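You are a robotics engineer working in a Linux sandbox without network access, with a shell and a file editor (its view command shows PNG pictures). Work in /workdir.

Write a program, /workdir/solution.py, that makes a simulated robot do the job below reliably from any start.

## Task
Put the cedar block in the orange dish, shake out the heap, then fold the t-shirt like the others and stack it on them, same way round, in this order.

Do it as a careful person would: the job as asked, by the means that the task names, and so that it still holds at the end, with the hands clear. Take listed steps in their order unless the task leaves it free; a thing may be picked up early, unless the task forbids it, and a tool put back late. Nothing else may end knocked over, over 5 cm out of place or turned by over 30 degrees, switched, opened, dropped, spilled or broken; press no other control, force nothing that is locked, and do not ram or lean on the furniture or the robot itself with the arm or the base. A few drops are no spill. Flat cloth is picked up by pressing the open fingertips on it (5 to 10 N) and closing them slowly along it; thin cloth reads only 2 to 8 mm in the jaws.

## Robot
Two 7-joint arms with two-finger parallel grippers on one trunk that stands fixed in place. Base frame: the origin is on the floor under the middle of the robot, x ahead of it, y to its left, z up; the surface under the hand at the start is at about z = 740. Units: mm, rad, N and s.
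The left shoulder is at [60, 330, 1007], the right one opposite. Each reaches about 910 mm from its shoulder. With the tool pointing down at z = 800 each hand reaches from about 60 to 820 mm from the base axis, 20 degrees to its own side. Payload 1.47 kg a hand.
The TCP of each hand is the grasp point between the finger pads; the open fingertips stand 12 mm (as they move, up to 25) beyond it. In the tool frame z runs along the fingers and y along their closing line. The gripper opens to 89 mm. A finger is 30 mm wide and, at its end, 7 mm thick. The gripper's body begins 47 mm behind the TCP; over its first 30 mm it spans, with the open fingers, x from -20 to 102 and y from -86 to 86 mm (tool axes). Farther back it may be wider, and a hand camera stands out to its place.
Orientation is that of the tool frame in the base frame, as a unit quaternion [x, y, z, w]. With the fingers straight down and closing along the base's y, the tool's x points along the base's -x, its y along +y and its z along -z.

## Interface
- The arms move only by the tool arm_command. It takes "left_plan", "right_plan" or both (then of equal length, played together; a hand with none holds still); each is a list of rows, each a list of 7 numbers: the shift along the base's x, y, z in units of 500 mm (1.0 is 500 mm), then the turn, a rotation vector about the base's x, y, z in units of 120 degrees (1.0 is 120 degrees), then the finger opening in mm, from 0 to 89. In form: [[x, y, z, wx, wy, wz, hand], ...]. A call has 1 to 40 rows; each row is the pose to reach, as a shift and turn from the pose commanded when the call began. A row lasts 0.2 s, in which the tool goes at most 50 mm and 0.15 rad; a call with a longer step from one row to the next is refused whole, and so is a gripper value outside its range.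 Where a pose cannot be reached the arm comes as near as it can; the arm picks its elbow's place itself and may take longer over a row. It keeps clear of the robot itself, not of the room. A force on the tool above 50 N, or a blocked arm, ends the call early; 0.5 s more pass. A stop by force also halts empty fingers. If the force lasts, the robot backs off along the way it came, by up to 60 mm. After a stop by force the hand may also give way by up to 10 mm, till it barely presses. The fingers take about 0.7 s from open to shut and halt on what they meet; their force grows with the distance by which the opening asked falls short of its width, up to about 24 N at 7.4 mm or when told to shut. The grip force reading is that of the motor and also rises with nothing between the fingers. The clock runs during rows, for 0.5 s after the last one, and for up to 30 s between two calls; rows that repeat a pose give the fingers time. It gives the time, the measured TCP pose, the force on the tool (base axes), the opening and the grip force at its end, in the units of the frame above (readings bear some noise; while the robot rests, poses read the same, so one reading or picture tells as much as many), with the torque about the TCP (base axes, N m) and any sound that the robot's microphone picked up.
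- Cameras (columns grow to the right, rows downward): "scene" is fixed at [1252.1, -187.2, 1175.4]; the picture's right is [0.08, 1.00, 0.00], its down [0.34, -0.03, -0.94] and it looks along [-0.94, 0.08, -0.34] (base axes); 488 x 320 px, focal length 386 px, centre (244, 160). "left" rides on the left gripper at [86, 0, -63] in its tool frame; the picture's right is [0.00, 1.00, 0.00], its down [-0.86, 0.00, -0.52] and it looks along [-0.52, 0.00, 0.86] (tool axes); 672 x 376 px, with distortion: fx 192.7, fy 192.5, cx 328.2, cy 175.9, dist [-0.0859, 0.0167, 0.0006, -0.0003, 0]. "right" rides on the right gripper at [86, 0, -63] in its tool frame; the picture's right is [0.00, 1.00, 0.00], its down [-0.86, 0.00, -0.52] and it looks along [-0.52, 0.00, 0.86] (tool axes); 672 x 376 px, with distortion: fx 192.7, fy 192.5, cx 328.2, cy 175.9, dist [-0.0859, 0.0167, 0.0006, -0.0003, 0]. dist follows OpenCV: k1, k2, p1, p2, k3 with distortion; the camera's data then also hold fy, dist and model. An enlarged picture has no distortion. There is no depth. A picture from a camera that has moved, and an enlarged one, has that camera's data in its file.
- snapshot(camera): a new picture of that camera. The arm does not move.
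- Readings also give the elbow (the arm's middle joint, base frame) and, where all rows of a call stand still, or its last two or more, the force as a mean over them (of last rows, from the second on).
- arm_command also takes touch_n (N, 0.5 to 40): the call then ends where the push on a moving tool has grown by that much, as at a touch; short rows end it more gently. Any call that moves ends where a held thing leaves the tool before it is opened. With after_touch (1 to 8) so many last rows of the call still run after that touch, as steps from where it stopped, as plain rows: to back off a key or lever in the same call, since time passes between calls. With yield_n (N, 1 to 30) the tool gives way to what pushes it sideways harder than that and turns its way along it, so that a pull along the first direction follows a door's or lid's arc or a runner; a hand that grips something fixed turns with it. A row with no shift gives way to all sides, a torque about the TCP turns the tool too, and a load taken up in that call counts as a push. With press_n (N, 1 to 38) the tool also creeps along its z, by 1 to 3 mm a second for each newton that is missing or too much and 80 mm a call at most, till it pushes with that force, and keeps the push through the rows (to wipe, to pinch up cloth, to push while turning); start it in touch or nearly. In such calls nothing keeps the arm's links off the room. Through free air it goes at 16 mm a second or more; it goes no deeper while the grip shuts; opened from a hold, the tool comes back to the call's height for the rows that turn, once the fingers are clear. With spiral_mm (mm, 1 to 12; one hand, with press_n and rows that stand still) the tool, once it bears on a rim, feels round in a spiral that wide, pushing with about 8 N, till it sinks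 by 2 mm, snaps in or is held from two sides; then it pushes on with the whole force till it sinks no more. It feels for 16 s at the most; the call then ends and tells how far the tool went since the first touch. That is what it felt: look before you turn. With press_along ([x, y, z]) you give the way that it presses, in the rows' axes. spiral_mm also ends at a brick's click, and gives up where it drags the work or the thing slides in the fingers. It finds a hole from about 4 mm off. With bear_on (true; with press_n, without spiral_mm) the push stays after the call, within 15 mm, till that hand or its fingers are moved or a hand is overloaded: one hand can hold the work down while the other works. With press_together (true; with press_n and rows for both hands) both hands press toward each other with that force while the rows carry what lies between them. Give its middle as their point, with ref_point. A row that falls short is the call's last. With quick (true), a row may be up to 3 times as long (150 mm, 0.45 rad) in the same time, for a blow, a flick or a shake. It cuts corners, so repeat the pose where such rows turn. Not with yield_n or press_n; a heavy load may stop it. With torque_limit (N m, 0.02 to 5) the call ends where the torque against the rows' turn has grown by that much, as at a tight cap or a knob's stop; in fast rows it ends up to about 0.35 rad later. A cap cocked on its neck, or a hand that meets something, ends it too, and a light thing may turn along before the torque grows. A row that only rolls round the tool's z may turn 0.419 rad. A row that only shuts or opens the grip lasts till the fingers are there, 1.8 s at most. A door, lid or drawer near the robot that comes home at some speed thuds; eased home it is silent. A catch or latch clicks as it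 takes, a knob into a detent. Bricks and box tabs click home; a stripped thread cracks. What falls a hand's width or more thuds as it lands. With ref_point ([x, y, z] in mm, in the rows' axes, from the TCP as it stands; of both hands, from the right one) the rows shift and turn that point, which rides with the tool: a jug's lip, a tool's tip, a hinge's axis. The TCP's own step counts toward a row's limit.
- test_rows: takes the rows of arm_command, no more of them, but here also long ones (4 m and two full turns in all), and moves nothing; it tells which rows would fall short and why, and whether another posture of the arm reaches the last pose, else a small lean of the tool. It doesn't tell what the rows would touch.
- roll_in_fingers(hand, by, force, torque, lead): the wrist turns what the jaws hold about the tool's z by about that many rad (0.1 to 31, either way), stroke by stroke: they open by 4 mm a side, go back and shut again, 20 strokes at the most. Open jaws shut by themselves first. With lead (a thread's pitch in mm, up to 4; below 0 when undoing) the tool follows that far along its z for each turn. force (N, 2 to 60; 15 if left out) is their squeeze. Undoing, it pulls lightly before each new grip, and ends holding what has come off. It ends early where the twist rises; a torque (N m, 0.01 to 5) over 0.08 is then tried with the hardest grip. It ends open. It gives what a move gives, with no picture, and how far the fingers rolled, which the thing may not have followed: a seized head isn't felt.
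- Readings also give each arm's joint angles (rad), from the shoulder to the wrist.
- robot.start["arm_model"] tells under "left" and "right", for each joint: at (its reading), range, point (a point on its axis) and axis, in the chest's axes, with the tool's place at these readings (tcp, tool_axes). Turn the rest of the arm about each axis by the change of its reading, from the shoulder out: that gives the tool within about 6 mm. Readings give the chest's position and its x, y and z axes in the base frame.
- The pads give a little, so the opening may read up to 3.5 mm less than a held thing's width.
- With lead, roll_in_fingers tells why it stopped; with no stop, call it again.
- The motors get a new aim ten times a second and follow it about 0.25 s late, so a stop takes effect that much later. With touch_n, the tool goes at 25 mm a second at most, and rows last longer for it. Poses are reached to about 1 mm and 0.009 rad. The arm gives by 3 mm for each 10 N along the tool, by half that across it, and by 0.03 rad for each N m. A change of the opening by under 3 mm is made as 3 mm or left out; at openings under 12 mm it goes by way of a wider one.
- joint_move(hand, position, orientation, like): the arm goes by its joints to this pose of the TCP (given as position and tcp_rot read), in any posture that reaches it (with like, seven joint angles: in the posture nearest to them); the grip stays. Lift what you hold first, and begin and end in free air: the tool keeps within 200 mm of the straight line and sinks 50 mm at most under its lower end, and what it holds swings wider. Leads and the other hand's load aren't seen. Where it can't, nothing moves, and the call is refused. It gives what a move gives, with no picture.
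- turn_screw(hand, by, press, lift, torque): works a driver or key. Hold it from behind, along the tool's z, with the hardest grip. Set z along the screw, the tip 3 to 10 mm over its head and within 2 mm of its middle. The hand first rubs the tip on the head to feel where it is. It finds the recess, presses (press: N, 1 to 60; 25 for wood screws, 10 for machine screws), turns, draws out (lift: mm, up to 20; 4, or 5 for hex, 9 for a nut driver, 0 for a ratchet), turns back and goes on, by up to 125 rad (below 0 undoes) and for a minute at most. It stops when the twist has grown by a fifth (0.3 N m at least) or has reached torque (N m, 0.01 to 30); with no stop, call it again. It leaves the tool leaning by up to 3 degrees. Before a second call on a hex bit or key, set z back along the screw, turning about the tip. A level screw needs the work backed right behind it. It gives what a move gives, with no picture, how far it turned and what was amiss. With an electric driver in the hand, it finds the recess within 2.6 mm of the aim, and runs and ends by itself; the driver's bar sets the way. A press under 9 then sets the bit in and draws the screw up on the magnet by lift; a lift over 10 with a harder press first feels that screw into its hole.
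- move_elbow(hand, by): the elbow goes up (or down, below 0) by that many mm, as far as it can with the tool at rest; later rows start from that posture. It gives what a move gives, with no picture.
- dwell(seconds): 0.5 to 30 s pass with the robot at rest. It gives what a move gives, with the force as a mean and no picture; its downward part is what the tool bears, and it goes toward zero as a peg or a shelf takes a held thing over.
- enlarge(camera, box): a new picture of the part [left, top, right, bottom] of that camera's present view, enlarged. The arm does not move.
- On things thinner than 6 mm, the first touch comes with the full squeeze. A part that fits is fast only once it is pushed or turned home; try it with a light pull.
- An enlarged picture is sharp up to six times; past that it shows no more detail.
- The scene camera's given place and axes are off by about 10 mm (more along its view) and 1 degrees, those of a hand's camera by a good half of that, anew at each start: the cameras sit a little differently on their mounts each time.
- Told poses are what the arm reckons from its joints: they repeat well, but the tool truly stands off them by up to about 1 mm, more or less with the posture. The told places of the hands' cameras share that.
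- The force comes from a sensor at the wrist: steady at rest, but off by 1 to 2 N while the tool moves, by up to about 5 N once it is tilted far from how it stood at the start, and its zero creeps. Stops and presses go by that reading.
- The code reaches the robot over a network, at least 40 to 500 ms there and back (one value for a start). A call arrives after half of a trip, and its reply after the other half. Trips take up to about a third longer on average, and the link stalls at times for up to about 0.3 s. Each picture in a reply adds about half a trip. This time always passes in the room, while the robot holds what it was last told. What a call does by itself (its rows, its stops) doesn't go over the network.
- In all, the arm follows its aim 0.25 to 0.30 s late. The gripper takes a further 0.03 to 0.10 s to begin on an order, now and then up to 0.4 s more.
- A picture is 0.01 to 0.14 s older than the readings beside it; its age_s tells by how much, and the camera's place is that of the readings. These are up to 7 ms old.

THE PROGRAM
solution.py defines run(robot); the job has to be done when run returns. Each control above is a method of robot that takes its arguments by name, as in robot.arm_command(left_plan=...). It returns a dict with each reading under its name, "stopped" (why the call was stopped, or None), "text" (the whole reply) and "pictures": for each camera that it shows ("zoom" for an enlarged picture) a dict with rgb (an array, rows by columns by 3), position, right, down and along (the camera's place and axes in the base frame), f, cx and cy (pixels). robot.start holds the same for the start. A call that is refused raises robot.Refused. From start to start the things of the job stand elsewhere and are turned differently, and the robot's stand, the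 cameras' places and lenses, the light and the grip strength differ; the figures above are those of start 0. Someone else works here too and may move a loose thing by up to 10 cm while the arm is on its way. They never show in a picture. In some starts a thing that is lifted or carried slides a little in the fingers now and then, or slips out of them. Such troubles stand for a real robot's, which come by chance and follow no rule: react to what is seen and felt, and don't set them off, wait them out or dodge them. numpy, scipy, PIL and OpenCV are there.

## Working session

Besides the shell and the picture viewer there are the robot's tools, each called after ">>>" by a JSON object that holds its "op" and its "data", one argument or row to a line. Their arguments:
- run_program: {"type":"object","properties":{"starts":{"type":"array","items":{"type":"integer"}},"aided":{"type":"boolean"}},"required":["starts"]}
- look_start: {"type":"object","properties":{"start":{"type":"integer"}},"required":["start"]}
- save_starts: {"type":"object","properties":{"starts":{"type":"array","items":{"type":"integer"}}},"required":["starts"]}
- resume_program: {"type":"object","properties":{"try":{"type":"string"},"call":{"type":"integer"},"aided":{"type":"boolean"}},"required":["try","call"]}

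Start 0 reads:
time: 0.0
left_position: [504.5, 83.5, 1106.6]
left_tcp_rot: [0.001, 1.0, 0.0, 0.0]
left_contact_force: [0.0, 0.0, 0.0]
left_wrist_torque: [0.0, 0.0, 0.0]
left_grip_width: 88.8
left_gripper_force: 0.1
left_joint angles: [0.119, 0.127, 0.426, 1.499, -0.052, 1.525, -2.599]
left_elbow: [141.9, 297.9, 1292.0]
right_position: [436.0, -271.3, 1019.2]
right_tcp_rot: [0.001, 1.0, 0.0, 0.0]
right_contact_force: [0.0, 0.0, 0.0]
right_wrist_torque: [0.0, 0.0, 0.0]
right_grip_width: 88.8
right_gripper_force: 0.0
right_joint angles: [1.559, -0.852, -1.014, 2.169, -0.693, 1.527, -2.36]
right_elbow: [102.0, -533.0, 1220.9]
chest position: [-0.0, 0.0, 1006.9]
chest axes: [[1.0, -0.0004, 0.0], [0.0004, 1.0, 0.0], [0.0, 0.0, 1.0]]
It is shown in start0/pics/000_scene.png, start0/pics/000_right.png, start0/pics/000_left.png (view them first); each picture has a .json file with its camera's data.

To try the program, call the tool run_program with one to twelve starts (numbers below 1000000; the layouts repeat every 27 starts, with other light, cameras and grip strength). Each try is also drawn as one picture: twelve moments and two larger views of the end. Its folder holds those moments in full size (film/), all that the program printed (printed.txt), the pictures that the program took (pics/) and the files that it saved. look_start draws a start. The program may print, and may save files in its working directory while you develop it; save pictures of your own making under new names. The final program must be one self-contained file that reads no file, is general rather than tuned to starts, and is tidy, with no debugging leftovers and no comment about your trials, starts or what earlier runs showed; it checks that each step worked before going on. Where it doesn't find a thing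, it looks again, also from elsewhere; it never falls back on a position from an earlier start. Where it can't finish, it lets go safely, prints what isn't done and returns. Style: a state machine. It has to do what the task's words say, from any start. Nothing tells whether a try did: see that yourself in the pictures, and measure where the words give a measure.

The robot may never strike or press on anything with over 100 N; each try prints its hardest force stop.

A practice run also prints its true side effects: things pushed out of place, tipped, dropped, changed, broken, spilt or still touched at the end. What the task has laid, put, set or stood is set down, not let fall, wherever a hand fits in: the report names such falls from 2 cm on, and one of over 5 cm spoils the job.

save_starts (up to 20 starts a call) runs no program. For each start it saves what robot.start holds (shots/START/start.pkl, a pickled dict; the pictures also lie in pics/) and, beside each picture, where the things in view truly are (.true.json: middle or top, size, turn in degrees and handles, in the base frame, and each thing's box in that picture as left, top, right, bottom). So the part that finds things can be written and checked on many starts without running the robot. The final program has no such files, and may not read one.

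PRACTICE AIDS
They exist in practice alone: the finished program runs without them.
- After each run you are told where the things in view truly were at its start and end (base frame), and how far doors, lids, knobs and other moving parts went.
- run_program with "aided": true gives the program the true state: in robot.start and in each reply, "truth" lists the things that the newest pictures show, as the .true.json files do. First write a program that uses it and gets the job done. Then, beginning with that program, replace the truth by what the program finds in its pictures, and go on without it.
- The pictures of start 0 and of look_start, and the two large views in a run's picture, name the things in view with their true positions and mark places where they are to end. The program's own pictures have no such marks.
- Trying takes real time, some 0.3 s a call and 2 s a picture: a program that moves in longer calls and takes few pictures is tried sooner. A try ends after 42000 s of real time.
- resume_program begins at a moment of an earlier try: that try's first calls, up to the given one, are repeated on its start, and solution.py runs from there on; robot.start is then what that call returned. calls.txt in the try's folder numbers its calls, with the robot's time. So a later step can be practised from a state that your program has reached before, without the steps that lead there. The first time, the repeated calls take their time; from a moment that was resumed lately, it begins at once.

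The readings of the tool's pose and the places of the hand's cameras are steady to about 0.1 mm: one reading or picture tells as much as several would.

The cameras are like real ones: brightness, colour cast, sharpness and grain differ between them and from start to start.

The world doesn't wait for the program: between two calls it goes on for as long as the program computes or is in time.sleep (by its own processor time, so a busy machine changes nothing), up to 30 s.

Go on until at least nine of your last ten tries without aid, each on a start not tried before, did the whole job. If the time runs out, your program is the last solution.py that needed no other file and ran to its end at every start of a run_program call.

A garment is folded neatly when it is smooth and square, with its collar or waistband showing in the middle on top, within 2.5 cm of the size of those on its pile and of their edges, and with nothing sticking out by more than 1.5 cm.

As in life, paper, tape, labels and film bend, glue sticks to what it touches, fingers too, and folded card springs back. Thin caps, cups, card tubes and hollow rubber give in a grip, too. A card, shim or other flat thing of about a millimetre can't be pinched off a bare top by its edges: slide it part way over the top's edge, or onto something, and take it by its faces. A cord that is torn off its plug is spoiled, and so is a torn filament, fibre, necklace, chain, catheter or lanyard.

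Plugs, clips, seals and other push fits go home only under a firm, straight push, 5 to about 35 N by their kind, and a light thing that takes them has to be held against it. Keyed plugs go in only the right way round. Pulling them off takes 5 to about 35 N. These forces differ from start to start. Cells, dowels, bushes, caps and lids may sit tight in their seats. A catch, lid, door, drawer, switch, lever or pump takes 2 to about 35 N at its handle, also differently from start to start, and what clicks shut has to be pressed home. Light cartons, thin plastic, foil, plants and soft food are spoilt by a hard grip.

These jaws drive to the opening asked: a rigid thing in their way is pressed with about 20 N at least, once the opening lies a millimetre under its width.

```bash
cd /workdir; ls -laR . | head -50; cat start0/pics/*.json; nproc; free -g; python3 -c "import cv2, numpy, scipy; print(cv2.__version__, numpy.__version__, scipy.__version__)"; pip list 2>/dev/null
```

```text
.:
total 16
drwxr-xr-x  4 agent agent 4096 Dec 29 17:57 .
drwxr-xr-x 22 root  root  4096 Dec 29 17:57 ..
drwxr-xr-x  2 agent agent 4096 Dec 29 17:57 pics
drwxr-xr-x  3 agent agent 4096 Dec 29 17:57 start0

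./pics:
total 8
drwxr-xr-x 2 agent agent 4096 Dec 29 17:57 .
drwxr-xr-x 4 agent agent 4096 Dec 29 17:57 ..

./start0:
total 12
drwxr-xr-x 3 agent agent 4096 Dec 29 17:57 .
drwxr-xr-x 4 agent agent 4096 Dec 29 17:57 ..
drwxr-xr-x 2 agent agent 4096 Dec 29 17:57 pics

./start0/pics:
total 928
drwxr-xr-x 2 agent agent   4096 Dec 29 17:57 .
drwxr-xr-x 3 agent agent   4096 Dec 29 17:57 ..
-rw-r--r-- 1 agent agent    272 Jan  1  1970 000_left.json
-rw-r--r-- 1 agent agent 352447 Jan  1  1970 000_left.png
-rw-r--r-- 1 agent agent    274 Jan  1  1970 000_right.json
-rw-r--r-- 1 agent agent 310713 Jan  1  1970 000_right.png
-rw-r--r-- 1 agent agent    196 Jan  1  1970 000_scene.json
-rw-r--r-- 1 agent agent 258684 Jan  1  1970 000_scene.png
{"position": [418.1, 83.9, 1170.7], "right": [0.0003, 1.0, 0.0001], "down": [0.8558, -0.0004, 0.5174], "along": [0.5174, -0.0001, -0.8558], "f": 192.7, "cx": 328.2, "cy": 175.9, "fy": 192.5, "dist": [-0.0859, 0.0167, 0.0006, -0.0003, 0], "model": "radial", "age_s": 0.022}{"position": [349.2, -272.5, 1083.0], "right": [-0.0001, 1.0, 0.0004], "down": [0.8553, -0.0002, 0.5181], "along": [0.5181, 0.0004, -0.8553], "f": 192.7, "cx": 328.2, "cy": 175.9, "fy": 192.5, "dist": [-0.0859, 0.0167, 0.0006, -0.0003, 0], "model": "radial", "age_s": 0.039}{"position": [1252.1, -187.2, 1175.4], "right": [0.0845, 0.9964, 0.0], "down": [0.337, -0.0286, -0.9411], "along": [-0.9377, 0.0795, -0.3382], "f": 386.0, "cx": 244.0, "cy": 160.0, "age_s": 0.048}2
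               total        used        free      shared  buff/cache   available
Mem:               3           0           3           0           0           3
Swap:              0           0           0
4.12.0 2.3.5 1.16.1
```

View /workdir/start0/pics/000_scene.png

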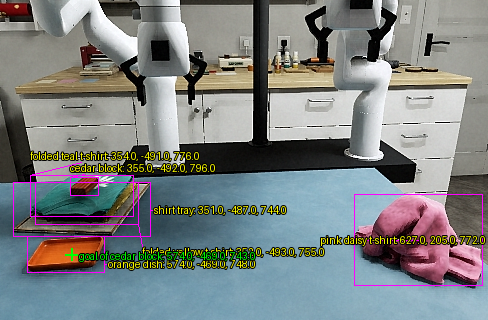

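View /workdir/start0/pics/000_right.png

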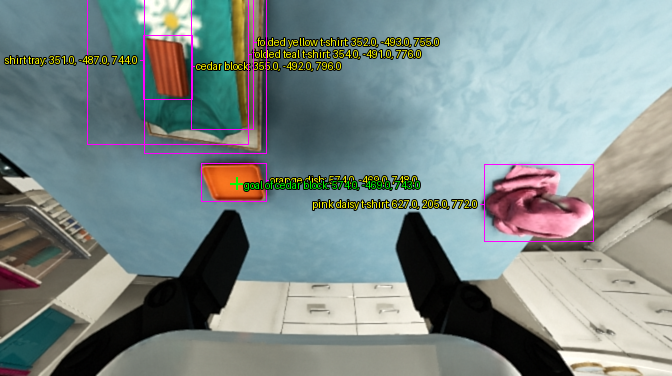

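View /workdir/start0/pics/000_left.png

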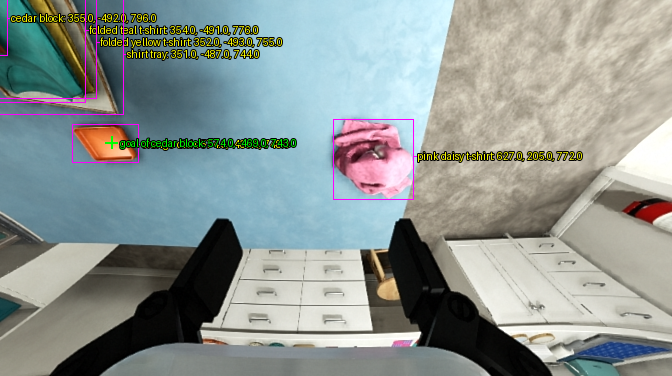

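>>> {"op": "save_starts", "data": {
  "starts": [0,1,2,3,4,5,6,7,8,9,10,11,12,13]
}}

```text
shots/0: start.pkl, pics/000_scene.true.json, pics/000_right.true.json, pics/000_left.true.json
shots/1: start.pkl, pics/000_scene.true.json, pics/000_right.true.json, pics/000_left.true.json
shots/2: start.pkl, pics/000_scene.true.json, pics/000_right.true.json, pics/000_left.true.json
shots/3: start.pkl, pics/000_scene.true.json, pics/000_right.true.json, pics/000_left.true.json
shots/4: start.pkl, pics/000_scene.true.json, pics/000_right.true.json, pics/000_left.true.json
shots/5: start.pkl, pics/000_scene.true.json, pics/000_right.true.json, pics/000_left.true.json
shots/6: start.pkl, pics/000_scene.true.json, pics/000_right.true.json, pics/000_left.true.json
shots/7: start.pkl, pics/000_scene.true.json, pics/000_right.true.json, pics/000_left.true.json
shots/8: start.pkl, pics/000_scene.true.json, pics/000_right.true.json, pics/000_left.true.json
shots/9: start.pkl, pics/000_scene.true.json, pics/000_right.true.json, pics/000_left.true.json
shots/10: start.pkl, pics/000_scene.true.json, pics/000_right.true.json, pics/000_left.true.json
shots/11: start.pkl, pics/000_scene.true.json, pics/000_right.true.json, pics/000_left.true.json
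shots/12: start.pkl, pics/000_scene.true.json, pics/000_right.true.json, pics/000_left.true.json
shots/13: start.pkl, pics/000_scene.true.json, pics/000_right.true.json, pics/000_left.true.json
```

>>> {"op": "look_start", "data": {
  "start": 1
}}

```text
time: 0.0
left_position: [404.3, 225.9, 1054.4]
left_tcp_rot: [0.0, 1.0, 0.0, 0.0]
left_contact_force: [0.0, 0.0, 0.0]
left_wrist_torque: [0.0, 0.0, 0.0]
left_grip_width: 88.8
left_gripper_force: 0.1
left_joint angles: [0.642, -0.426, -0.283, 2.187, -0.117, 1.368, -2.735]
left_elbow: [9.0, 387.2, 1295.0]
right_position: [415.2, -204.9, 1026.4]
right_tcp_rot: [0.001, 1.0, 0.001, 0.0]
right_contact_force: [0.0, 0.0, 0.0]
right_wrist_torque: [0.0, 0.0, 0.0]
right_grip_width: 88.8
right_gripper_force: 0.0
right_joint angles: [1.388, -0.567, -0.84, 2.194, -0.421, 1.368, -2.416]
right_elbow: [75.0, -463.1, 1272.8]
chest position: [0.0, -0.0, 1007.0]
chest axes: [[1.0, -0.0004, 0.0], [0.0004, 1.0, 0.0], [0.0, 0.0, 1.0]]
pictures: runs/002_start1/pics/000_scene.png, runs/002_start1/pics/000_right.png, runs/002_start1/pics/000_left.png
```

>>> {"op": "save_starts", "data": {
  "starts": [14,15,16,17,18,19,20,21,22,23,24,25,26]
}}

```text
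shots/14: start.pkl, pics/000_scene.true.json, pics/000_right.true.json, pics/000_left.true.json
shots/15: start.pkl, pics/000_scene.true.json, pics/000_right.true.json, pics/000_left.true.json
shots/16: start.pkl, pics/000_scene.true.json, pics/000_right.true.json, pics/000_left.true.json
shots/17: start.pkl, pics/000_scene.true.json, pics/000_right.true.json, pics/000_left.true.json
shots/18: start.pkl, pics/000_scene.true.json, pics/000_right.true.json, pics/000_left.true.json
shots/19: start.pkl, pics/000_scene.true.json, pics/000_right.true.json, pics/000_left.true.json
shots/20: start.pkl, pics/000_scene.true.json, pics/000_right.true.json, pics/000_left.true.json
shots/21: start.pkl, pics/000_scene.true.json, pics/000_right.true.json, pics/000_left.true.json
shots/22: start.pkl, pics/000_scene.true.json, pics/000_right.true.json, pics/000_left.true.json
shots/23: start.pkl, pics/000_scene.true.json, pics/000_right.true.json, pics/000_left.true.json
shots/24: start.pkl, pics/000_scene.true.json, pics/000_right.true.json, pics/000_left.true.json
shots/25: start.pkl, pics/000_scene.true.json, pics/000_right.true.json, pics/000_left.true.json
shots/26: start.pkl, pics/000_scene.true.json, pics/000_right.true.json, pics/000_left.true.json
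```

```bash
cd /workdir; ls shots/0 shots/0/pics; cat shots/0/pics/000_scene.true.json; python3 -c "
import pickle
d=pickle.load(open('shots/0/start.pkl','rb'))
for k,v in d.items():
    if k=='pictures':
        for c,p in v.items(): print(c,{a:(b if a!='rgb' else b.shape) for a,b in p.items()})
    else: print(k,':',v)
"
```

```text
shots/0:
pics
start.pkl

shots/0/pics:
000_left.json
000_left.png
000_left.true.json
000_right.json
000_right.png
000_right.true.json
000_scene.json
000_scene.png
000_scene.true.json
{"time_s": 0.0, "things": [{"name": "cedar block", "centre": [355.0, -492.0, 796.0], "size": [70.0, 38.0, 20.0], "yaw": 170.0, "tilt": 0, "foot_top_z": [786.0, 806.0], "box": [70, 177, 98, 195]}, {"name": "orange dish", "top": [574.0, -469.0, 743.0], "size": [110.0, 80.0], "yaw": -89.0}, {"name": "pink daisy t-shirt", "centre": [627.0, 205.0, 772.0], "corners": [[577.0, 103.0, 744.0], [744.0, 254.0, 748.0], [669.0, 304.0, 742.0], [528.0, 132.0, 743.0]], "top_z": 851.0, "own_corners": [[632.0, 125.0, 741.0], [623.0, 198.0, 741.0], [725.0, 255.0, 741.0], [551.0, 149.0, 741.0]], "lies_open": 0.21, "neck": [648.0, 289.0, 745.0], "box": [354, 194, 482, 285]}, {"name": "folded teal t-shirt", "centre": [354.0, -491.0, 776.0], "size": [189.0, 229.0, 21.0], "yaw": -98.0, "tilt": 0, "foot_top_z": [766.0, 787.0], "box": [30, 175, 133, 216]}, {"name": "folded yellow t-shirt", "centre": [352.0, -493.0, 755.0], "size": [189.0, 229.0, 21.0], "yaw": -101.0, "tilt": 0, "foot_top_z": [743.0, 767.0], "box": [35, 182, 138, 224]}, {"name": "shirt tray", "centre": [351.0, -487.0, 744.0], "size": [220.0, 270.0, 9.0], "yaw": -100.0, "tilt": 0, "foot_top_z": [740.0, 749.0], "box": [13, 182, 150, 236]}, {"name": "orange dish", "centre": [574.0, -469.0, 748.0], "size": [120.0, 90.0, 16.0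], "yaw": -89.0, "tilt": 0, "foot_top_z": [740.0, 756.0], "box": [27, 236, 104, 272]}]}stopped : None
text : time: 0.0
left_position: [504.5, 83.5, 1106.6]
left_tcp_rot: [0.001, 1.0, 0.0, 0.0]
left_contact_force: [0.0, 0.0, 0.0]
left_wrist_torque: [0.0, 0.0, 0.0]
left_grip_width: 88.8
left_gripper_force: 0.1
left_joint angles: [0.119, 0.127, 0.426, 1.499, -0.052, 1.525, -2.599]
left_elbow: [141.9, 297.9, 1292.0]
right_position: [436.0, -271.3, 1019.2]
right_tcp_rot: [0.001, 1.0, 0.0, 0.0]
right_contact_force: [0.0, 0.0, 0.0]
right_wrist_torque: [0.0, 0.0, 0.0]
right_grip_width: 88.8
right_gripper_force: 0.0
right_joint angles: [1.559, -0.852, -1.014, 2.169, -0.693, 1.527, -2.36]
right_elbow: [102.0, -533.0, 1220.9]
chest position: [-0.0, 0.0, 1006.9]
chest axes: [[1.0, -0.0004, 0.0], [0.0004, 1.0, 0.0], [0.0, 0.0, 1.0]]
time : 0.0
left_position : [504.5, 83.5, 1106.6]
left_tcp_rot : [0.001, 1.0, 0.0, 0.0]
left_contact_force : [0.0, 0.0, 0.0]
left_wrist_torque : [0.0, 0.0, 0.0]
left_grip_width : 88.8
left_gripper_force : 0.1
left_joint angles : [0.119, 0.127, 0.426, 1.499, -0.052, 1.525, -2.599]
left_elbow : [141.9, 297.9, 1292.0]
right_position : [436.0, -271.3, 1019.2]
right_tcp_rot : [0.001, 1.0, 0.0, 0.0]
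right_contact_force : [0.0, 0.0, 0.0]
right_wrist_torque : [0.0, 0.0, 0.0]
right_grip_width : 88.8
right_gripper_force : 0.0
right_joint angles : [1.559, -0.852, -1.014, 2.169, -0.693, 1.527, -2.36]
right_elbow : [102.0, -533.0, 1220.9]
chest position : [-0.0, 0.0, 1006.9]
chest axes : [[1.0, -0.0004, 0.0], [0.0004, 1.0, 0.0], [0.0, 0.0, 1.0]]
scene {'position': array([1252.1, -187.2, 1175.4]), 'right': array([0.0845, 0.9964, 0.    ]), 'down': array([ 0.337 , -0.0286, -0.9411]), 'along': array([-0.9377,  0.0795, -0.3382]), 'f': 386.0, 'cx': 244.0, 'cy': 160.0, 'age_s': 0.048, 'rgb': (320, 488, 3)}
right {'position': array([ 349.2, -272.5, 1083. ]), 'right': array([-1.e-04,  1.e+00,  4.e-04]), 'down': array([ 8.553e-01, -2.000e-04,  5.181e-01]), 'along': array([ 5.181e-01,  4.000e-04, -8.553e-01]), 'f': 192.7, 'cx': 328.2, 'cy': 175.9, 'fy': 192.5, 'dist': array([-0.0859,  0.0167,  0.0006, -0.0003,  0.    ]), 'model': 'radial', 'age_s': 0.039, 'rgb': (376, 672, 3)}
left {'position': array([ 418.1,   83.9, 1170.7]), 'right': array([3.e-04, 1.e+00, 1.e-04]), 'down': array([ 8.558e-01, -4.000e-04,  5.174e-01]), 'along': array([ 5.174e-01, -1.000e-04, -8.558e-01]), 'f': 192.7, 'cx': 328.2, 'cy': 175.9, 'fy': 192.5, 'dist': array([-0.0859,  0.0167,  0.0006, -0.0003,  0.    ]), 'model': 'radial', 'age_s': 0.022, 'rgb': (376, 672, 3)}
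arm_model : {'left': {'at': [0.11851, 0.12776, 0.42621, 1.49959, -0.05288, 1.52577, -2.59862], 'range': [[-3.05433, 3.05433], [-2.02458, 2.05949], [-3.05433, 3.05433], [-0.05236, 3.15905], [-3.05433, 3.05433], [-1.65806, 3.10669], [-3.05433, 3.05433]], 'point': [[60.0, 330.0, 0.0], [60.0, 330.0, 0.0], [97.0, 325.6, 290.6], [141.6, 298.4, 284.5], [439.4, 123.1, 346.4], [439.4, 123.1, 346.4], [504.5, 83.8, 249.4]], 'axis': [[0.0, 0.0, -1.0], [0.1182, 0.993, 0.0], [-0.1264, 0.015, -0.9919], [0.5147, 0.8557, -0.0526], [-0.8548, 0.517, 0.0451], [0.5175, 0.8557, 0.0002], [0.0, -0.0002, 1.0]], 'slides': [False, False, False, False, False, False, False], 'tcp': [504.5, 83.8, 99.6], 'tool_axes': [[-1.0, 0.0009, 0.0], [0.0009, 1.0, 0.0002], [0.0, 0.0002, -1.0]]}, 'right': {'at': [1.55893, -0.85085, -1.01334, 2.16944, -0.69272, 1.52664, -2.35986], 'range': [[-3.05433, 3.05433], [-2.02458, 2.05949], [-3.05433, 3.05433], [-0.05236, 3.15905], [-3.05433, 3.05433], [-1.65806, 3.10669], [-3.05433, 3.05433]], 'point': [[60.0, -330.0, 0.0], [60.0, -330.0, 0.0], [57.4, -550.3, 193.2], [102.1, -532.5, 214.1], [381.8, -324.9, 258.9], [381.8, -324.9, 258.9], [435.8, -271.3, 162.0]], 'axis': [[0.0, 0.0, 1.0], [-0.9999, 0.0119, 0.0], [-0.0089, -0.7518, 0.6593], [-0.5223, 0.5658, 0.638], [0.7094, 0.7035, -0.043], [-0.7041, 0.7101, 0.0], [0.0008, 0.0007, -1.0]], 'slides': [False, False, False, False, False, False, False], 'tcp': [436.0, -271.2, 12.2], 'tool_axes': [[-1.0, 0.0005, -0.0008], [0.0005, 1.0, 0.0007], [0.0008, 0.0007, -1.0]]}}
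```

```bash
cd /workdir; mkdir -p tmp; cat > tmp/ov.py <<'E'
import pickle,json,numpy as np,cv2
for part in range(3):
    ims=[]
    for s in range(part*9,part*9+9):
        d=pickle.load(open(f'shots/{s}/start.pkl','rb'))
        im=d['pictures']['scene']['rgb'][:,:,::-1].copy()
        cv2.putText(im,str(s),(5,20),0,0.7,(0,0,255),2)
        ims.append(im)
    cv2.imwrite(f'tmp/ov{part}.png',np.vstack([np.hstack(ims[i*3:i*3+3]) for i in range(3)]))
for s in range(27):
    d=pickle.load(open(f'shots/{s}/start.pkl','rb'))
    print(s,'scene',d['pictures']['scene']['position'],d['left_position'],d['right_position'],d['chest position'])
    seen=set()
    for c in ['scene','left','right']:
      for t in json.load(open(f'shots/{s}/pics/000_{c}.true.json'))['things']:
        if t['name'] in seen or 'top' in t: continue
        seen.add(t['name'])
        print('   ',t['name'],{k:v for k,v in t.items() if k in('centre','size','yaw','top_z','lies_open')})
E
python3 tmp/ov.py
```

```text
0 scene [1252.1 -187.2 1175.4] [504.5, 83.5, 1106.6] [436.0, -271.3, 1019.2] [-0.0, 0.0, 1006.9]
    cedar block {'centre': [355.0, -492.0, 796.0], 'size': [70.0, 38.0, 20.0], 'yaw': 170.0}
    pink daisy t-shirt {'centre': [627.0, 205.0, 772.0], 'top_z': 851.0, 'lies_open': 0.21}
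    folded teal t-shirt {'centre': [354.0, -491.0, 776.0], 'size': [189.0, 229.0, 21.0], 'yaw': -98.0}
    folded yellow t-shirt {'centre': [352.0, -493.0, 755.0], 'size': [189.0, 229.0, 21.0], 'yaw': -101.0}
    shirt tray {'centre': [351.0, -487.0, 744.0], 'size': [220.0, 270.0, 9.0], 'yaw': -100.0}
    orange dish {'centre': [574.0, -469.0, 748.0], 'size': [120.0, 90.0, 16.0], 'yaw': -89.0}
1 scene [1400.7  723.1 1220.1] [404.3, 225.9, 1054.4] [415.2, -204.9, 1026.4] [0.0, -0.0, 1007.0]
    cedar block {'centre': [405.0, -337.0, 796.0], 'size': [70.0, 38.0, 20.0], 'yaw': -169.0}
    pink daisy t-shirt {'centre': [612.0, 294.0, 772.0], 'top_z': 851.0, 'lies_open': 0.21}
    folded teal t-shirt {'centre': [404.0, -336.0, 776.0], 'size': [189.0, 229.0, 21.0], 'yaw': -78.0}
    folded yellow t-shirt {'centre': [403.0, -327.0, 755.0], 'size': [189.0, 229.0, 21.0], 'yaw': -81.0}
    shirt tray {'centre': [400.0, -334.0, 744.0], 'size': [220.0, 270.0, 9.0], 'yaw': -79.0}
    orange dish {'centre': [618.0, -353.0, 748.0], 'size': [120.0, 90.0, 16.0], 'yaw': -91.0}
2 scene [ 751.3 -837.3 1213.1] [425.7, 181.4, 1068.7] [431.3, -170.1, 1009.5] [-0.0, -0.0, 1006.9]
    cedar block {'centre': [469.0, -331.0, 796.0], 'size': [70.0, 38.0, 20.0], 'yaw': -178.0}
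    pink daisy t-shirt {'centre': [742.0, 318.0, 772.0], 'top_z': 851.0, 'lies_open': 0.21}
    folded teal t-shirt {'centre': [467.0, -330.0, 776.0], 'size': [189.0, 229.0, 21.0], 'yaw': -87.0}
    folded yellow t-shirt {'centre': [467.0, -325.0, 755.0], 'size': [189.0, 229.0, 21.0], 'yaw': -90.0}
    shirt tray {'centre': [465.0, -327.0, 744.0], 'size': [220.0, 270.0, 9.0], 'yaw': -88.0}
    orange dish {'centre': [672.0, -352.0, 748.0], 'size': [120.0, 90.0, 16.0], 'yaw': -83.0}
3 scene [1128.2 -455.7 1201.8] [431.2, 168.6, 1048.5] [546.9, -292.8, 1008.8] [-0.1, -0.0, 1006.9]
    cedar block {'centre': [334.0, -359.0, 796.0], 'size': [70.0, 38.0, 20.0], 'yaw': 180.0}
    pink daisy t-shirt {'centre': [531.0, 282.0, 772.0], 'top_z': 851.0, 'lies_open': 0.2}
    orange dish {'centre': [564.0, -398.0, 748.0], 'size': [120.0, 90.0, 16.0], 'yaw': -105.0}
    folded teal t-shirt {'centre': [333.0, -358.0, 776.0], 'size': [189.0, 229.0, 21.0], 'yaw': -89.0}
    folded yellow t-shirt {'centre': [332.0, -355.0, 755.0], 'size': [189.0, 229.0, 21.0], 'yaw': -91.0}
    shirt tray {'centre': [330.0, -355.0, 744.0], 'size': [220.0, 270.0, 9.0], 'yaw': -90.0}
4 scene [ 905.4 -802.  1082.3] [360.1, 154.4, 1089.8] [443.0, -134.2, 1012.5] [-0.0, -0.3, 1007.0]
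    cedar block {'centre': [500.0, -335.0, 796.0], 'size': [70.0, 38.0, 20.0], 'yaw': 178.0}
    pink daisy t-shirt {'centre': [784.0, 302.0, 772.0], 'top_z': 851.0, 'lies_open': 0.2}
    folded teal t-shirt {'centre': [499.0, -334.0, 776.0], 'size': [189.0, 229.0, 21.0], 'yaw': -91.0}
    folded yellow t-shirt {'centre': [497.0, -332.0, 755.0], 'size': [189.0, 229.0, 21.0], 'yaw': -94.0}
    shirt tray {'centre': [496.0, -331.0, 744.0], 'size': [220.0, 270.0, 9.0], 'yaw': -92.0}
    orange dish {'centre': [710.0, -321.0, 748.0], 'size': [120.0, 90.0, 16.0], 'yaw': -90.0}
5 scene [1239.9 -770.1 1402.9] [351.2, 173.2, 1112.1] [350.5, -174.6, 1110.5] [0.0, -0.0, 1007.1]
    cedar block {'centre': [350.0, -371.0, 796.0], 'size': [70.0, 38.0, 20.0], 'yaw': 174.0}
    pink daisy t-shirt {'centre': [547.0, 308.0, 772.0], 'top_z': 851.0, 'lies_open': 0.21}
    folded teal t-shirt {'centre': [349.0, -370.0, 776.0], 'size': [189.0, 229.0, 21.0], 'yaw': -94.0}
    folded yellow t-shirt {'centre': [347.0, -370.0, 755.0], 'size': [189.0, 229.0, 21.0], 'yaw': -97.0}
    shirt tray {'centre': [346.0, -366.0, 744.0], 'size': [220.0, 270.0, 9.0], 'yaw': -96.0}
    orange dish {'centre': [559.0, -321.0, 748.0], 'size': [120.0, 90.0, 16.0], 'yaw': -89.0}
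6 scene [ 978.7  613.6 1102.6] [380.7, 92.2, 1083.5] [433.9, -263.6, 1087.4] [0.1, -0.1, 1007.1]
    cedar block {'centre': [400.0, -407.0, 796.0], 'size': [70.0, 38.0, 20.0], 'yaw': 170.0}
    pink daisy t-shirt {'centre': [683.0, 228.0, 772.0], 'top_z': 851.0, 'lies_open': 0.2}
    folded teal t-shirt {'centre': [399.0, -406.0, 776.0], 'size': [189.0, 229.0, 21.0], 'yaw': -99.0}
    folded yellow t-shirt {'centre': [397.0, -408.0, 755.0], 'size': [189.0, 229.0, 21.0], 'yaw': -101.0}
    shirt tray {'centre': [396.0, -403.0, 744.0], 'size': [220.0, 270.0, 9.0], 'yaw': -100.0}
    orange dish {'centre': [619.0, -453.0, 748.0], 'size': [120.0, 90.0, 16.0], 'yaw': -95.0}
7 scene [1238.9  334.9 1107.1] [407.7, 218.7, 1080.9] [431.4, -168.4, 1073.8] [0.2, 0.0, 1007.0]
    cedar block {'centre': [416.0, -332.0, 796.0], 'size': [70.0, 38.0, 20.0], 'yaw': 176.0}
    pink daisy t-shirt {'centre': [645.0, 288.0, 772.0], 'top_z': 851.0, 'lies_open': 0.2}
    folded teal t-shirt {'centre': [415.0, -331.0, 776.0], 'size': [189.0, 229.0, 21.0], 'yaw': -93.0}
    folded yellow t-shirt {'centre': [414.0, -330.0, 755.0], 'size': [189.0, 229.0, 21.0], 'yaw': -95.0}
    shirt tray {'centre': [413.0, -327.0, 744.0], 'size': [220.0, 270.0, 9.0], 'yaw': -94.0}
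    orange dish {'centre': [621.0, -326.0, 748.0], 'size': [120.0, 90.0, 16.0], 'yaw': -87.0}
8 scene [1393.1 -540.8 1081.2] [494.3, 10.0, 1088.4] [232.3, -691.7, 1112.0] [-0.1, 0.1, 1007.0]
    cedar block {'centre': [451.0, -627.0, 796.0], 'size': [70.0, 38.0, 20.0], 'yaw': 169.0}
    pink daisy t-shirt {'centre': [656.0, 68.0, 772.0], 'top_z': 851.0, 'lies_open': 0.21}
    folded teal t-shirt {'centre': [450.0, -626.0, 776.0], 'size': [189.0, 229.0, 21.0], 'yaw': -99.0}
    folded yellow t-shirt {'centre': [448.0, -627.0, 755.0], 'size': [189.0, 229.0, 21.0], 'yaw': -102.0}
    shirt tray {'centre': [448.0, -622.0, 744.0], 'size': [220.0, 270.0, 9.0], 'yaw': -101.0}
9 scene [1191.3  528.4 1139.8] [363.1, 147.0, 1102.3] [415.0, -205.3, 1036.2] [-0.0, 0.0, 1007.0]
    cedar block {'centre': [505.0, -381.0, 796.0], 'size': [70.0, 38.0, 20.0], 'yaw': -168.0}
    pink daisy t-shirt {'centre': [809.0, 279.0, 772.0], 'top_z': 851.0, 'lies_open': 0.2}
    folded teal t-shirt {'centre': [504.0, -380.0, 776.0], 'size': [189.0, 229.0, 21.0], 'yaw': -77.0}
    folded yellow t-shirt {'centre': [503.0, -371.0, 755.0], 'size': [189.0, 229.0, 21.0], 'yaw': -80.0}
    shirt tray {'centre': [500.0, -377.0, 744.0], 'size': [220.0, 270.0, 9.0], 'yaw': -78.0}
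10 scene [1208.5  167.2 1249.4] [389.9, -44.1, 1081.5] [405.6, -495.4, 1067.7] [-0.1, -0.1, 1007.0]
    cedar block {'centre': [402.0, -618.0, 796.0], 'size': [70.0, 38.0, 20.0], 'yaw': 171.0}
    pink daisy t-shirt {'centre': [678.0, 28.0, 772.0], 'top_z': 851.0, 'lies_open': 0.2}
    folded teal t-shirt {'centre': [401.0, -617.0, 776.0], 'size': [189.0, 229.0, 21.0], 'yaw': -98.0}
    folded yellow t-shirt {'centre': [399.0, -619.0, 755.0], 'size': [189.0, 229.0, 21.0], 'yaw': -101.0}
    shirt tray {'centre': [399.0, -613.0, 744.0], 'size': [220.0, 270.0, 9.0], 'yaw': -99.0}
    orange dish {'centre': [623.0, -638.0, 748.0], 'size': [120.0, 90.0, 16.0], 'yaw': -102.0}
11 scene [1125.1  606.5 1223.4] [358.6, 156.0, 1086.7] [373.9, -114.1, 1068.9] [-0.0, -0.2, 1007.0]
    cedar block {'centre': [451.0, -280.0, 796.0], 'size': [70.0, 38.0, 20.0], 'yaw': 171.0}
    pink daisy t-shirt {'centre': [741.0, 353.0, 772.0], 'top_z': 851.0, 'lies_open': 0.21}
    folded teal t-shirt {'centre': [450.0, -279.0, 776.0], 'size': [189.0, 229.0, 21.0], 'yaw': -97.0}
    folded yellow t-shirt {'centre': [448.0, -282.0, 755.0], 'size': [189.0, 229.0, 21.0], 'yaw': -100.0}
    shirt tray {'centre': [448.0, -275.0, 744.0], 'size': [220.0, 270.0, 9.0], 'yaw': -99.0}
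12 scene [1053.   490.2 1270.8] [439.7, 144.8, 1017.9] [394.1, -242.1, 1100.6] [0.1, -0.0, 1006.9]
    cedar block {'centre': [420.0, -447.0, 796.0], 'size': [70.0, 38.0, 20.0], 'yaw': -179.0}
    pink daisy t-shirt {'centre': [671.0, 193.0, 772.0], 'top_z': 851.0, 'lies_open': 0.2}
    folded teal t-shirt {'centre': [419.0, -446.0, 776.0], 'size': [189.0, 229.0, 21.0], 'yaw': -88.0}
    folded yellow t-shirt {'centre': [418.0, -441.0, 755.0], 'size': [189.0, 229.0, 21.0], 'yaw': -90.0}
    shirt tray {'centre': [416.0, -443.0, 744.0], 'size': [220.0, 270.0, 9.0], 'yaw': -89.0}
13 scene [1071.3  500.3 1136.2] [381.3, 87.4, 1090.9] [423.0, -186.4, 1081.1] [-0.0, -0.0, 1006.9]
    cedar block {'centre': [363.0, -434.0, 796.0], 'size': [70.0, 38.0, 20.0], 'yaw': -175.0}
    pink daisy t-shirt {'centre': [567.0, 263.0, 772.0], 'top_z': 851.0, 'lies_open': 0.2}
    folded teal t-shirt {'centre': [362.0, -433.0, 776.0], 'size': [189.0, 229.0, 21.0], 'yaw': -83.0}
    folded yellow t-shirt {'centre': [362.0, -426.0, 755.0], 'size': [189.0, 229.0, 21.0], 'yaw': -86.0}
    shirt tray {'centre': [359.0, -431.0, 744.0], 'size': [220.0, 270.0, 9.0], 'yaw': -85.0}
    orange dish {'centre': [567.0, -404.0, 748.0], 'size': [120.0, 90.0, 16.0], 'yaw': -87.0}
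14 scene [1263.8 -405.6 1119.3] [392.5, 245.9, 1065.3] [443.1, -133.5, 1007.1] [0.0, -0.1, 1007.1]
    cedar block {'centre': [501.0, -235.0, 796.0], 'size': [70.0, 38.0, 20.0], 'yaw': -171.0}
    pink daisy t-shirt {'centre': [789.0, 447.0, 772.0], 'top_z': 851.0, 'lies_open': 0.2}
    folded teal t-shirt {'centre': [500.0, -234.0, 776.0], 'size': [189.0, 229.0, 21.0], 'yaw': -80.0}
    folded yellow t-shirt {'centre': [500.0, -224.0, 755.0], 'size': [189.0, 229.0, 21.0], 'yaw': -83.0}
    shirt tray {'centre': [497.0, -231.0, 744.0], 'size': [220.0, 270.0, 9.0], 'yaw': -81.0}
    orange dish {'centre': [718.0, -229.0, 748.0], 'size': [120.0, 90.0, 16.0], 'yaw': -88.0}
15 scene [1140.2  339.2 1129.4] [462.8, -12.3, 1083.3] [331.6, -492.2, 1062.9] [0.1, 0.1, 1006.9]
    cedar block {'centre': [400.0, -684.0, 796.0], 'size': [70.0, 38.0, 20.0], 'yaw': -174.0}
    pink daisy t-shirt {'centre': [679.0, 7.0, 772.0], 'top_z': 851.0, 'lies_open': 0.2}
    folded teal t-shirt {'centre': [399.0, -683.0, 776.0], 'size': [189.0, 229.0, 21.0], 'yaw': -83.0}
    folded yellow t-shirt {'centre': [399.0, -676.0, 755.0], 'size': [189.0, 229.0, 21.0], 'yaw': -86.0}
    shirt tray {'centre': [395.0, -681.0, 744.0], 'size': [220.0, 270.0, 9.0], 'yaw': -84.0}
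16 scene [1261.  -895.1 1241. ] [428.0, 176.7, 1080.1] [369.4, -129.7, 1101.5] [-0.0, -0.0, 1006.9]
    cedar block {'centre': [409.0, -377.0, 796.0], 'size': [70.0, 38.0, 20.0], 'yaw': -178.0}
    pink daisy t-shirt {'centre': [710.0, 332.0, 772.0], 'top_z': 851.0, 'lies_open': 0.2}
    folded teal t-shirt {'centre': [408.0, -376.0, 776.0], 'size': [189.0, 229.0, 21.0], 'yaw': -87.0}
    folded yellow t-shirt {'centre': [408.0, -371.0, 755.0], 'size': [189.0, 229.0, 21.0], 'yaw': -90.0}
    shirt tray {'centre': [405.0, -373.0, 744.0], 'size': [220.0, 270.0, 9.0], 'yaw': -88.0}
17 scene [1633.1  198.  1299.3] [444.9, 128.7, 1005.1] [411.5, -213.3, 1045.6] [-0.2, 0.2, 1006.9]
    cedar block {'centre': [466.0, -400.0, 796.0], 'size': [70.0, 38.0, 20.0], 'yaw': 178.0}
    pink daisy t-shirt {'centre': [665.0, 258.0, 772.0], 'top_z': 851.0, 'lies_open': 0.2}
    folded teal t-shirt {'centre': [465.0, -399.0, 776.0], 'size': [189.0, 229.0, 21.0], 'yaw': -90.0}
    folded yellow t-shirt {'centre': [463.0, -397.0, 755.0], 'size': [189.0, 229.0, 21.0], 'yaw': -93.0}
    shirt tray {'centre': [462.0, -396.0, 744.0], 'size': [220.0, 270.0, 9.0], 'yaw': -92.0}
    orange dish {'centre': [664.0, -379.0, 748.0], 'size': [120.0, 90.0, 16.0], 'yaw': -90.0}
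18 scene [ 626.1  829.8 1097.8] [356.8, 161.6, 1102.0] [422.7, -187.8, 1078.2] [-0.0, 0.1, 1006.9]
    cedar block {'centre': [435.0, -362.0, 796.0], 'size': [70.0, 38.0, 20.0], 'yaw': 179.0}
    pink daisy t-shirt {'centre': [634.0, 297.0, 772.0], 'top_z': 851.0, 'lies_open': 0.21}
    folded teal t-shirt {'centre': [433.0, -361.0, 776.0], 'size': [189.0, 229.0, 21.0], 'yaw': -89.0}
    folded yellow t-shirt {'centre': [432.0, -358.0, 755.0], 'size': [189.0, 229.0, 21.0], 'yaw': -92.0}
    shirt tray {'centre': [430.0, -358.0, 744.0], 'size': [220.0, 270.0, 9.0], 'yaw': -91.0}
19 scene [1213.8  350.6 1122.7] [436.4, 154.1, 1048.0] [429.1, -244.4, 1013.7] [0.1, -0.1, 1006.9]
    cedar block {'centre': [408.0, -375.0, 796.0], 'size': [70.0, 38.0, 20.0], 'yaw': 176.0}
    pink daisy t-shirt {'centre': [587.0, 274.0, 772.0], 'top_z': 851.0, 'lies_open': 0.2}
    folded teal t-shirt {'centre': [407.0, -374.0, 776.0], 'size': [189.0, 229.0, 21.0], 'yaw': -92.0}
    folded yellow t-shirt {'centre': [405.0, -374.0, 755.0], 'size': [189.0, 229.0, 21.0], 'yaw': -95.0}
    shirt tray {'centre': [404.0, -371.0, 744.0], 'size': [220.0, 270.0, 9.0], 'yaw': -94.0}
    orange dish {'centre': [620.0, -415.0, 748.0], 'size': [120.0, 90.0, 16.0], 'yaw': -80.0}
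20 scene [1256.1  312.2 1247. ] [476.5, 234.7, 1008.5] [417.1, -200.1, 1025.4] [0.1, 0.0, 1007.1]
    cedar block {'centre': [471.0, -371.0, 796.0], 'size': [70.0, 38.0, 20.0], 'yaw': -179.0}
    pink daisy t-shirt {'centre': [637.0, 335.0, 772.0], 'top_z': 851.0, 'lies_open': 0.21}
    folded teal t-shirt {'centre': [469.0, -370.0, 776.0], 'size': [189.0, 229.0, 21.0], 'yaw': -87.0}
    folded yellow t-shirt {'centre': [469.0, -366.0, 755.0], 'size': [189.0, 229.0, 21.0], 'yaw': -90.0}
    shirt tray {'centre': [467.0, -367.0, 744.0], 'size': [220.0, 270.0, 9.0], 'yaw': -89.0}
    orange dish {'centre': [665.0, -330.0, 748.0], 'size': [120.0, 90.0, 16.0], 'yaw': -90.0}
21 scene [1080.6 -698.4 1220.4] [383.7, 77.6, 1096.5] [406.0, -291.7, 1034.9] [-0.1, -0.0, 1007.1]
    cedar block {'centre': [438.0, -454.0, 796.0], 'size': [70.0, 38.0, 20.0], 'yaw': 178.0}
    pink daisy t-shirt {'centre': [691.0, 184.0, 772.0], 'top_z': 851.0, 'lies_open': 0.21}
    folded teal t-shirt {'centre': [436.0, -453.0, 776.0], 'size': [189.0, 229.0, 21.0], 'yaw': -91.0}
    folded yellow t-shirt {'centre': [435.0, -451.0, 755.0], 'size': [189.0, 229.0, 21.0], 'yaw': -94.0}
    shirt tray {'centre': [434.0, -449.0, 744.0], 'size': [220.0, 270.0, 9.0], 'yaw': -92.0}
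    orange dish {'centre': [659.0, -447.0, 748.0], 'size': [120.0, 90.0, 16.0], 'yaw': -104.0}
22 scene [1164.1  738.8 1211.2] [383.4, 513.8, 1077.2] [489.5, 11.6, 1035.4] [0.1, 0.1, 1006.9]
    cedar block {'centre': [336.0, -17.0, 796.0], 'size': [70.0, 38.0, 20.0], 'yaw': 179.0}
    pink daisy t-shirt {'centre': [617.0, 714.0, 772.0], 'top_z': 851.0, 'lies_open': 0.21}
    orange dish {'centre': [554.0, 0.0, 748.0], 'size': [120.0, 90.0, 16.0], 'yaw': -81.0}
    folded teal t-shirt {'centre': [335.0, -16.0, 776.0], 'size': [189.0, 229.0, 21.0], 'yaw': -90.0}
    folded yellow t-shirt {'centre': [333.0, -13.0, 755.0], 'size': [189.0, 229.0, 21.0], 'yaw': -92.0}
    shirt tray {'centre': [332.0, -13.0, 744.0], 'size': [220.0, 270.0, 9.0], 'yaw': -91.0}
23 scene [  66.3  739.  1151.9] [442.2, 135.6, 1063.2] [476.9, -322.4, 1011.3] [-0.0, -0.0, 1007.0]
    cedar block {'centre': [400.0, -453.0, 796.0], 'size': [70.0, 38.0, 20.0], 'yaw': -177.0}
    pink daisy t-shirt {'centre': [623.0, 222.0, 772.0], 'top_z': 851.0, 'lies_open': 0.21}
    folded teal t-shirt {'centre': [399.0, -452.0, 776.0], 'size': [189.0, 229.0, 21.0], 'yaw': -86.0}
    folded yellow t-shirt {'centre': [399.0, -446.0, 755.0], 'size': [189.0, 229.0, 21.0], 'yaw': -89.0}
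    shirt tray {'centre': [396.0, -449.0, 744.0], 'size': [220.0, 270.0, 9.0], 'yaw': -87.0}
    orange dish {'centre': [623.0, -439.0, 748.0], 'size': [120.0, 90.0, 16.0], 'yaw': -90.0}
24 scene [1276.1 -754.4 1096. ] [388.4, -46.7, 1050.1] [354.2, -485.7, 1111.8] [0.0, -0.1, 1007.1]
    cedar block {'centre': [442.0, -739.0, 796.0], 'size': [70.0, 38.0, 20.0], 'yaw': 176.0}
    pink daisy t-shirt {'centre': [713.0, -45.0, 772.0], 'top_z': 851.0, 'lies_open': 0.21}
    folded teal t-shirt {'centre': [441.0, -738.0, 776.0], 'size': [189.0, 229.0, 21.0], 'yaw': -93.0}
    folded yellow t-shirt {'centre': [439.0, -737.0, 755.0], 'size': [189.0, 229.0, 21.0], 'yaw': -95.0}
25 scene [1199.6  304.8 1080.3] [375.2, 112.9, 1092.5] [364.8, -143.3, 1084.6] [-0.1, -0.0, 1007.0]
    cedar block {'centre': [347.0, -354.0, 796.0], 'size': [70.0, 38.0, 20.0], 'yaw': 178.0}
    pink daisy t-shirt {'centre': [649.0, 265.0, 772.0], 'top_z': 851.0, 'lies_open': 0.2}
    folded teal t-shirt {'centre': [346.0, -353.0, 776.0], 'size': [189.0, 229.0, 21.0], 'yaw': -91.0}
    folded yellow t-shirt {'centre': [344.0, -351.0, 755.0], 'size': [189.0, 229.0, 21.0], 'yaw': -94.0}
    shirt tray {'centre': [343.0, -350.0, 744.0], 'size': [220.0, 270.0, 9.0], 'yaw': -92.0}
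26 scene [1223.8 -411.9 1279.4] [402.1, 229.3, 1037.1] [382.6, -84.2, 1070.6] [-0.0, -0.2, 1007.0]
    cedar block {'centre': [501.0, -239.0, 796.0], 'size': [70.0, 38.0, 20.0], 'yaw': -170.0}
    pink daisy t-shirt {'centre': [757.0, 393.0, 772.0], 'top_z': 851.0, 'lies_open': 0.21}
    folded teal t-shirt {'centre': [499.0, -238.0, 776.0], 'size': [189.0, 229.0, 21.0], 'yaw': -79.0}
    folded yellow t-shirt {'centre': [499.0, -229.0, 755.0], 'size': [189.0, 229.0, 21.0], 'yaw': -81.0}
    shirt tray {'centre': [496.0, -236.0, 744.0], 'size': [220.0, 270.0, 9.0], 'yaw': -80.0}
```

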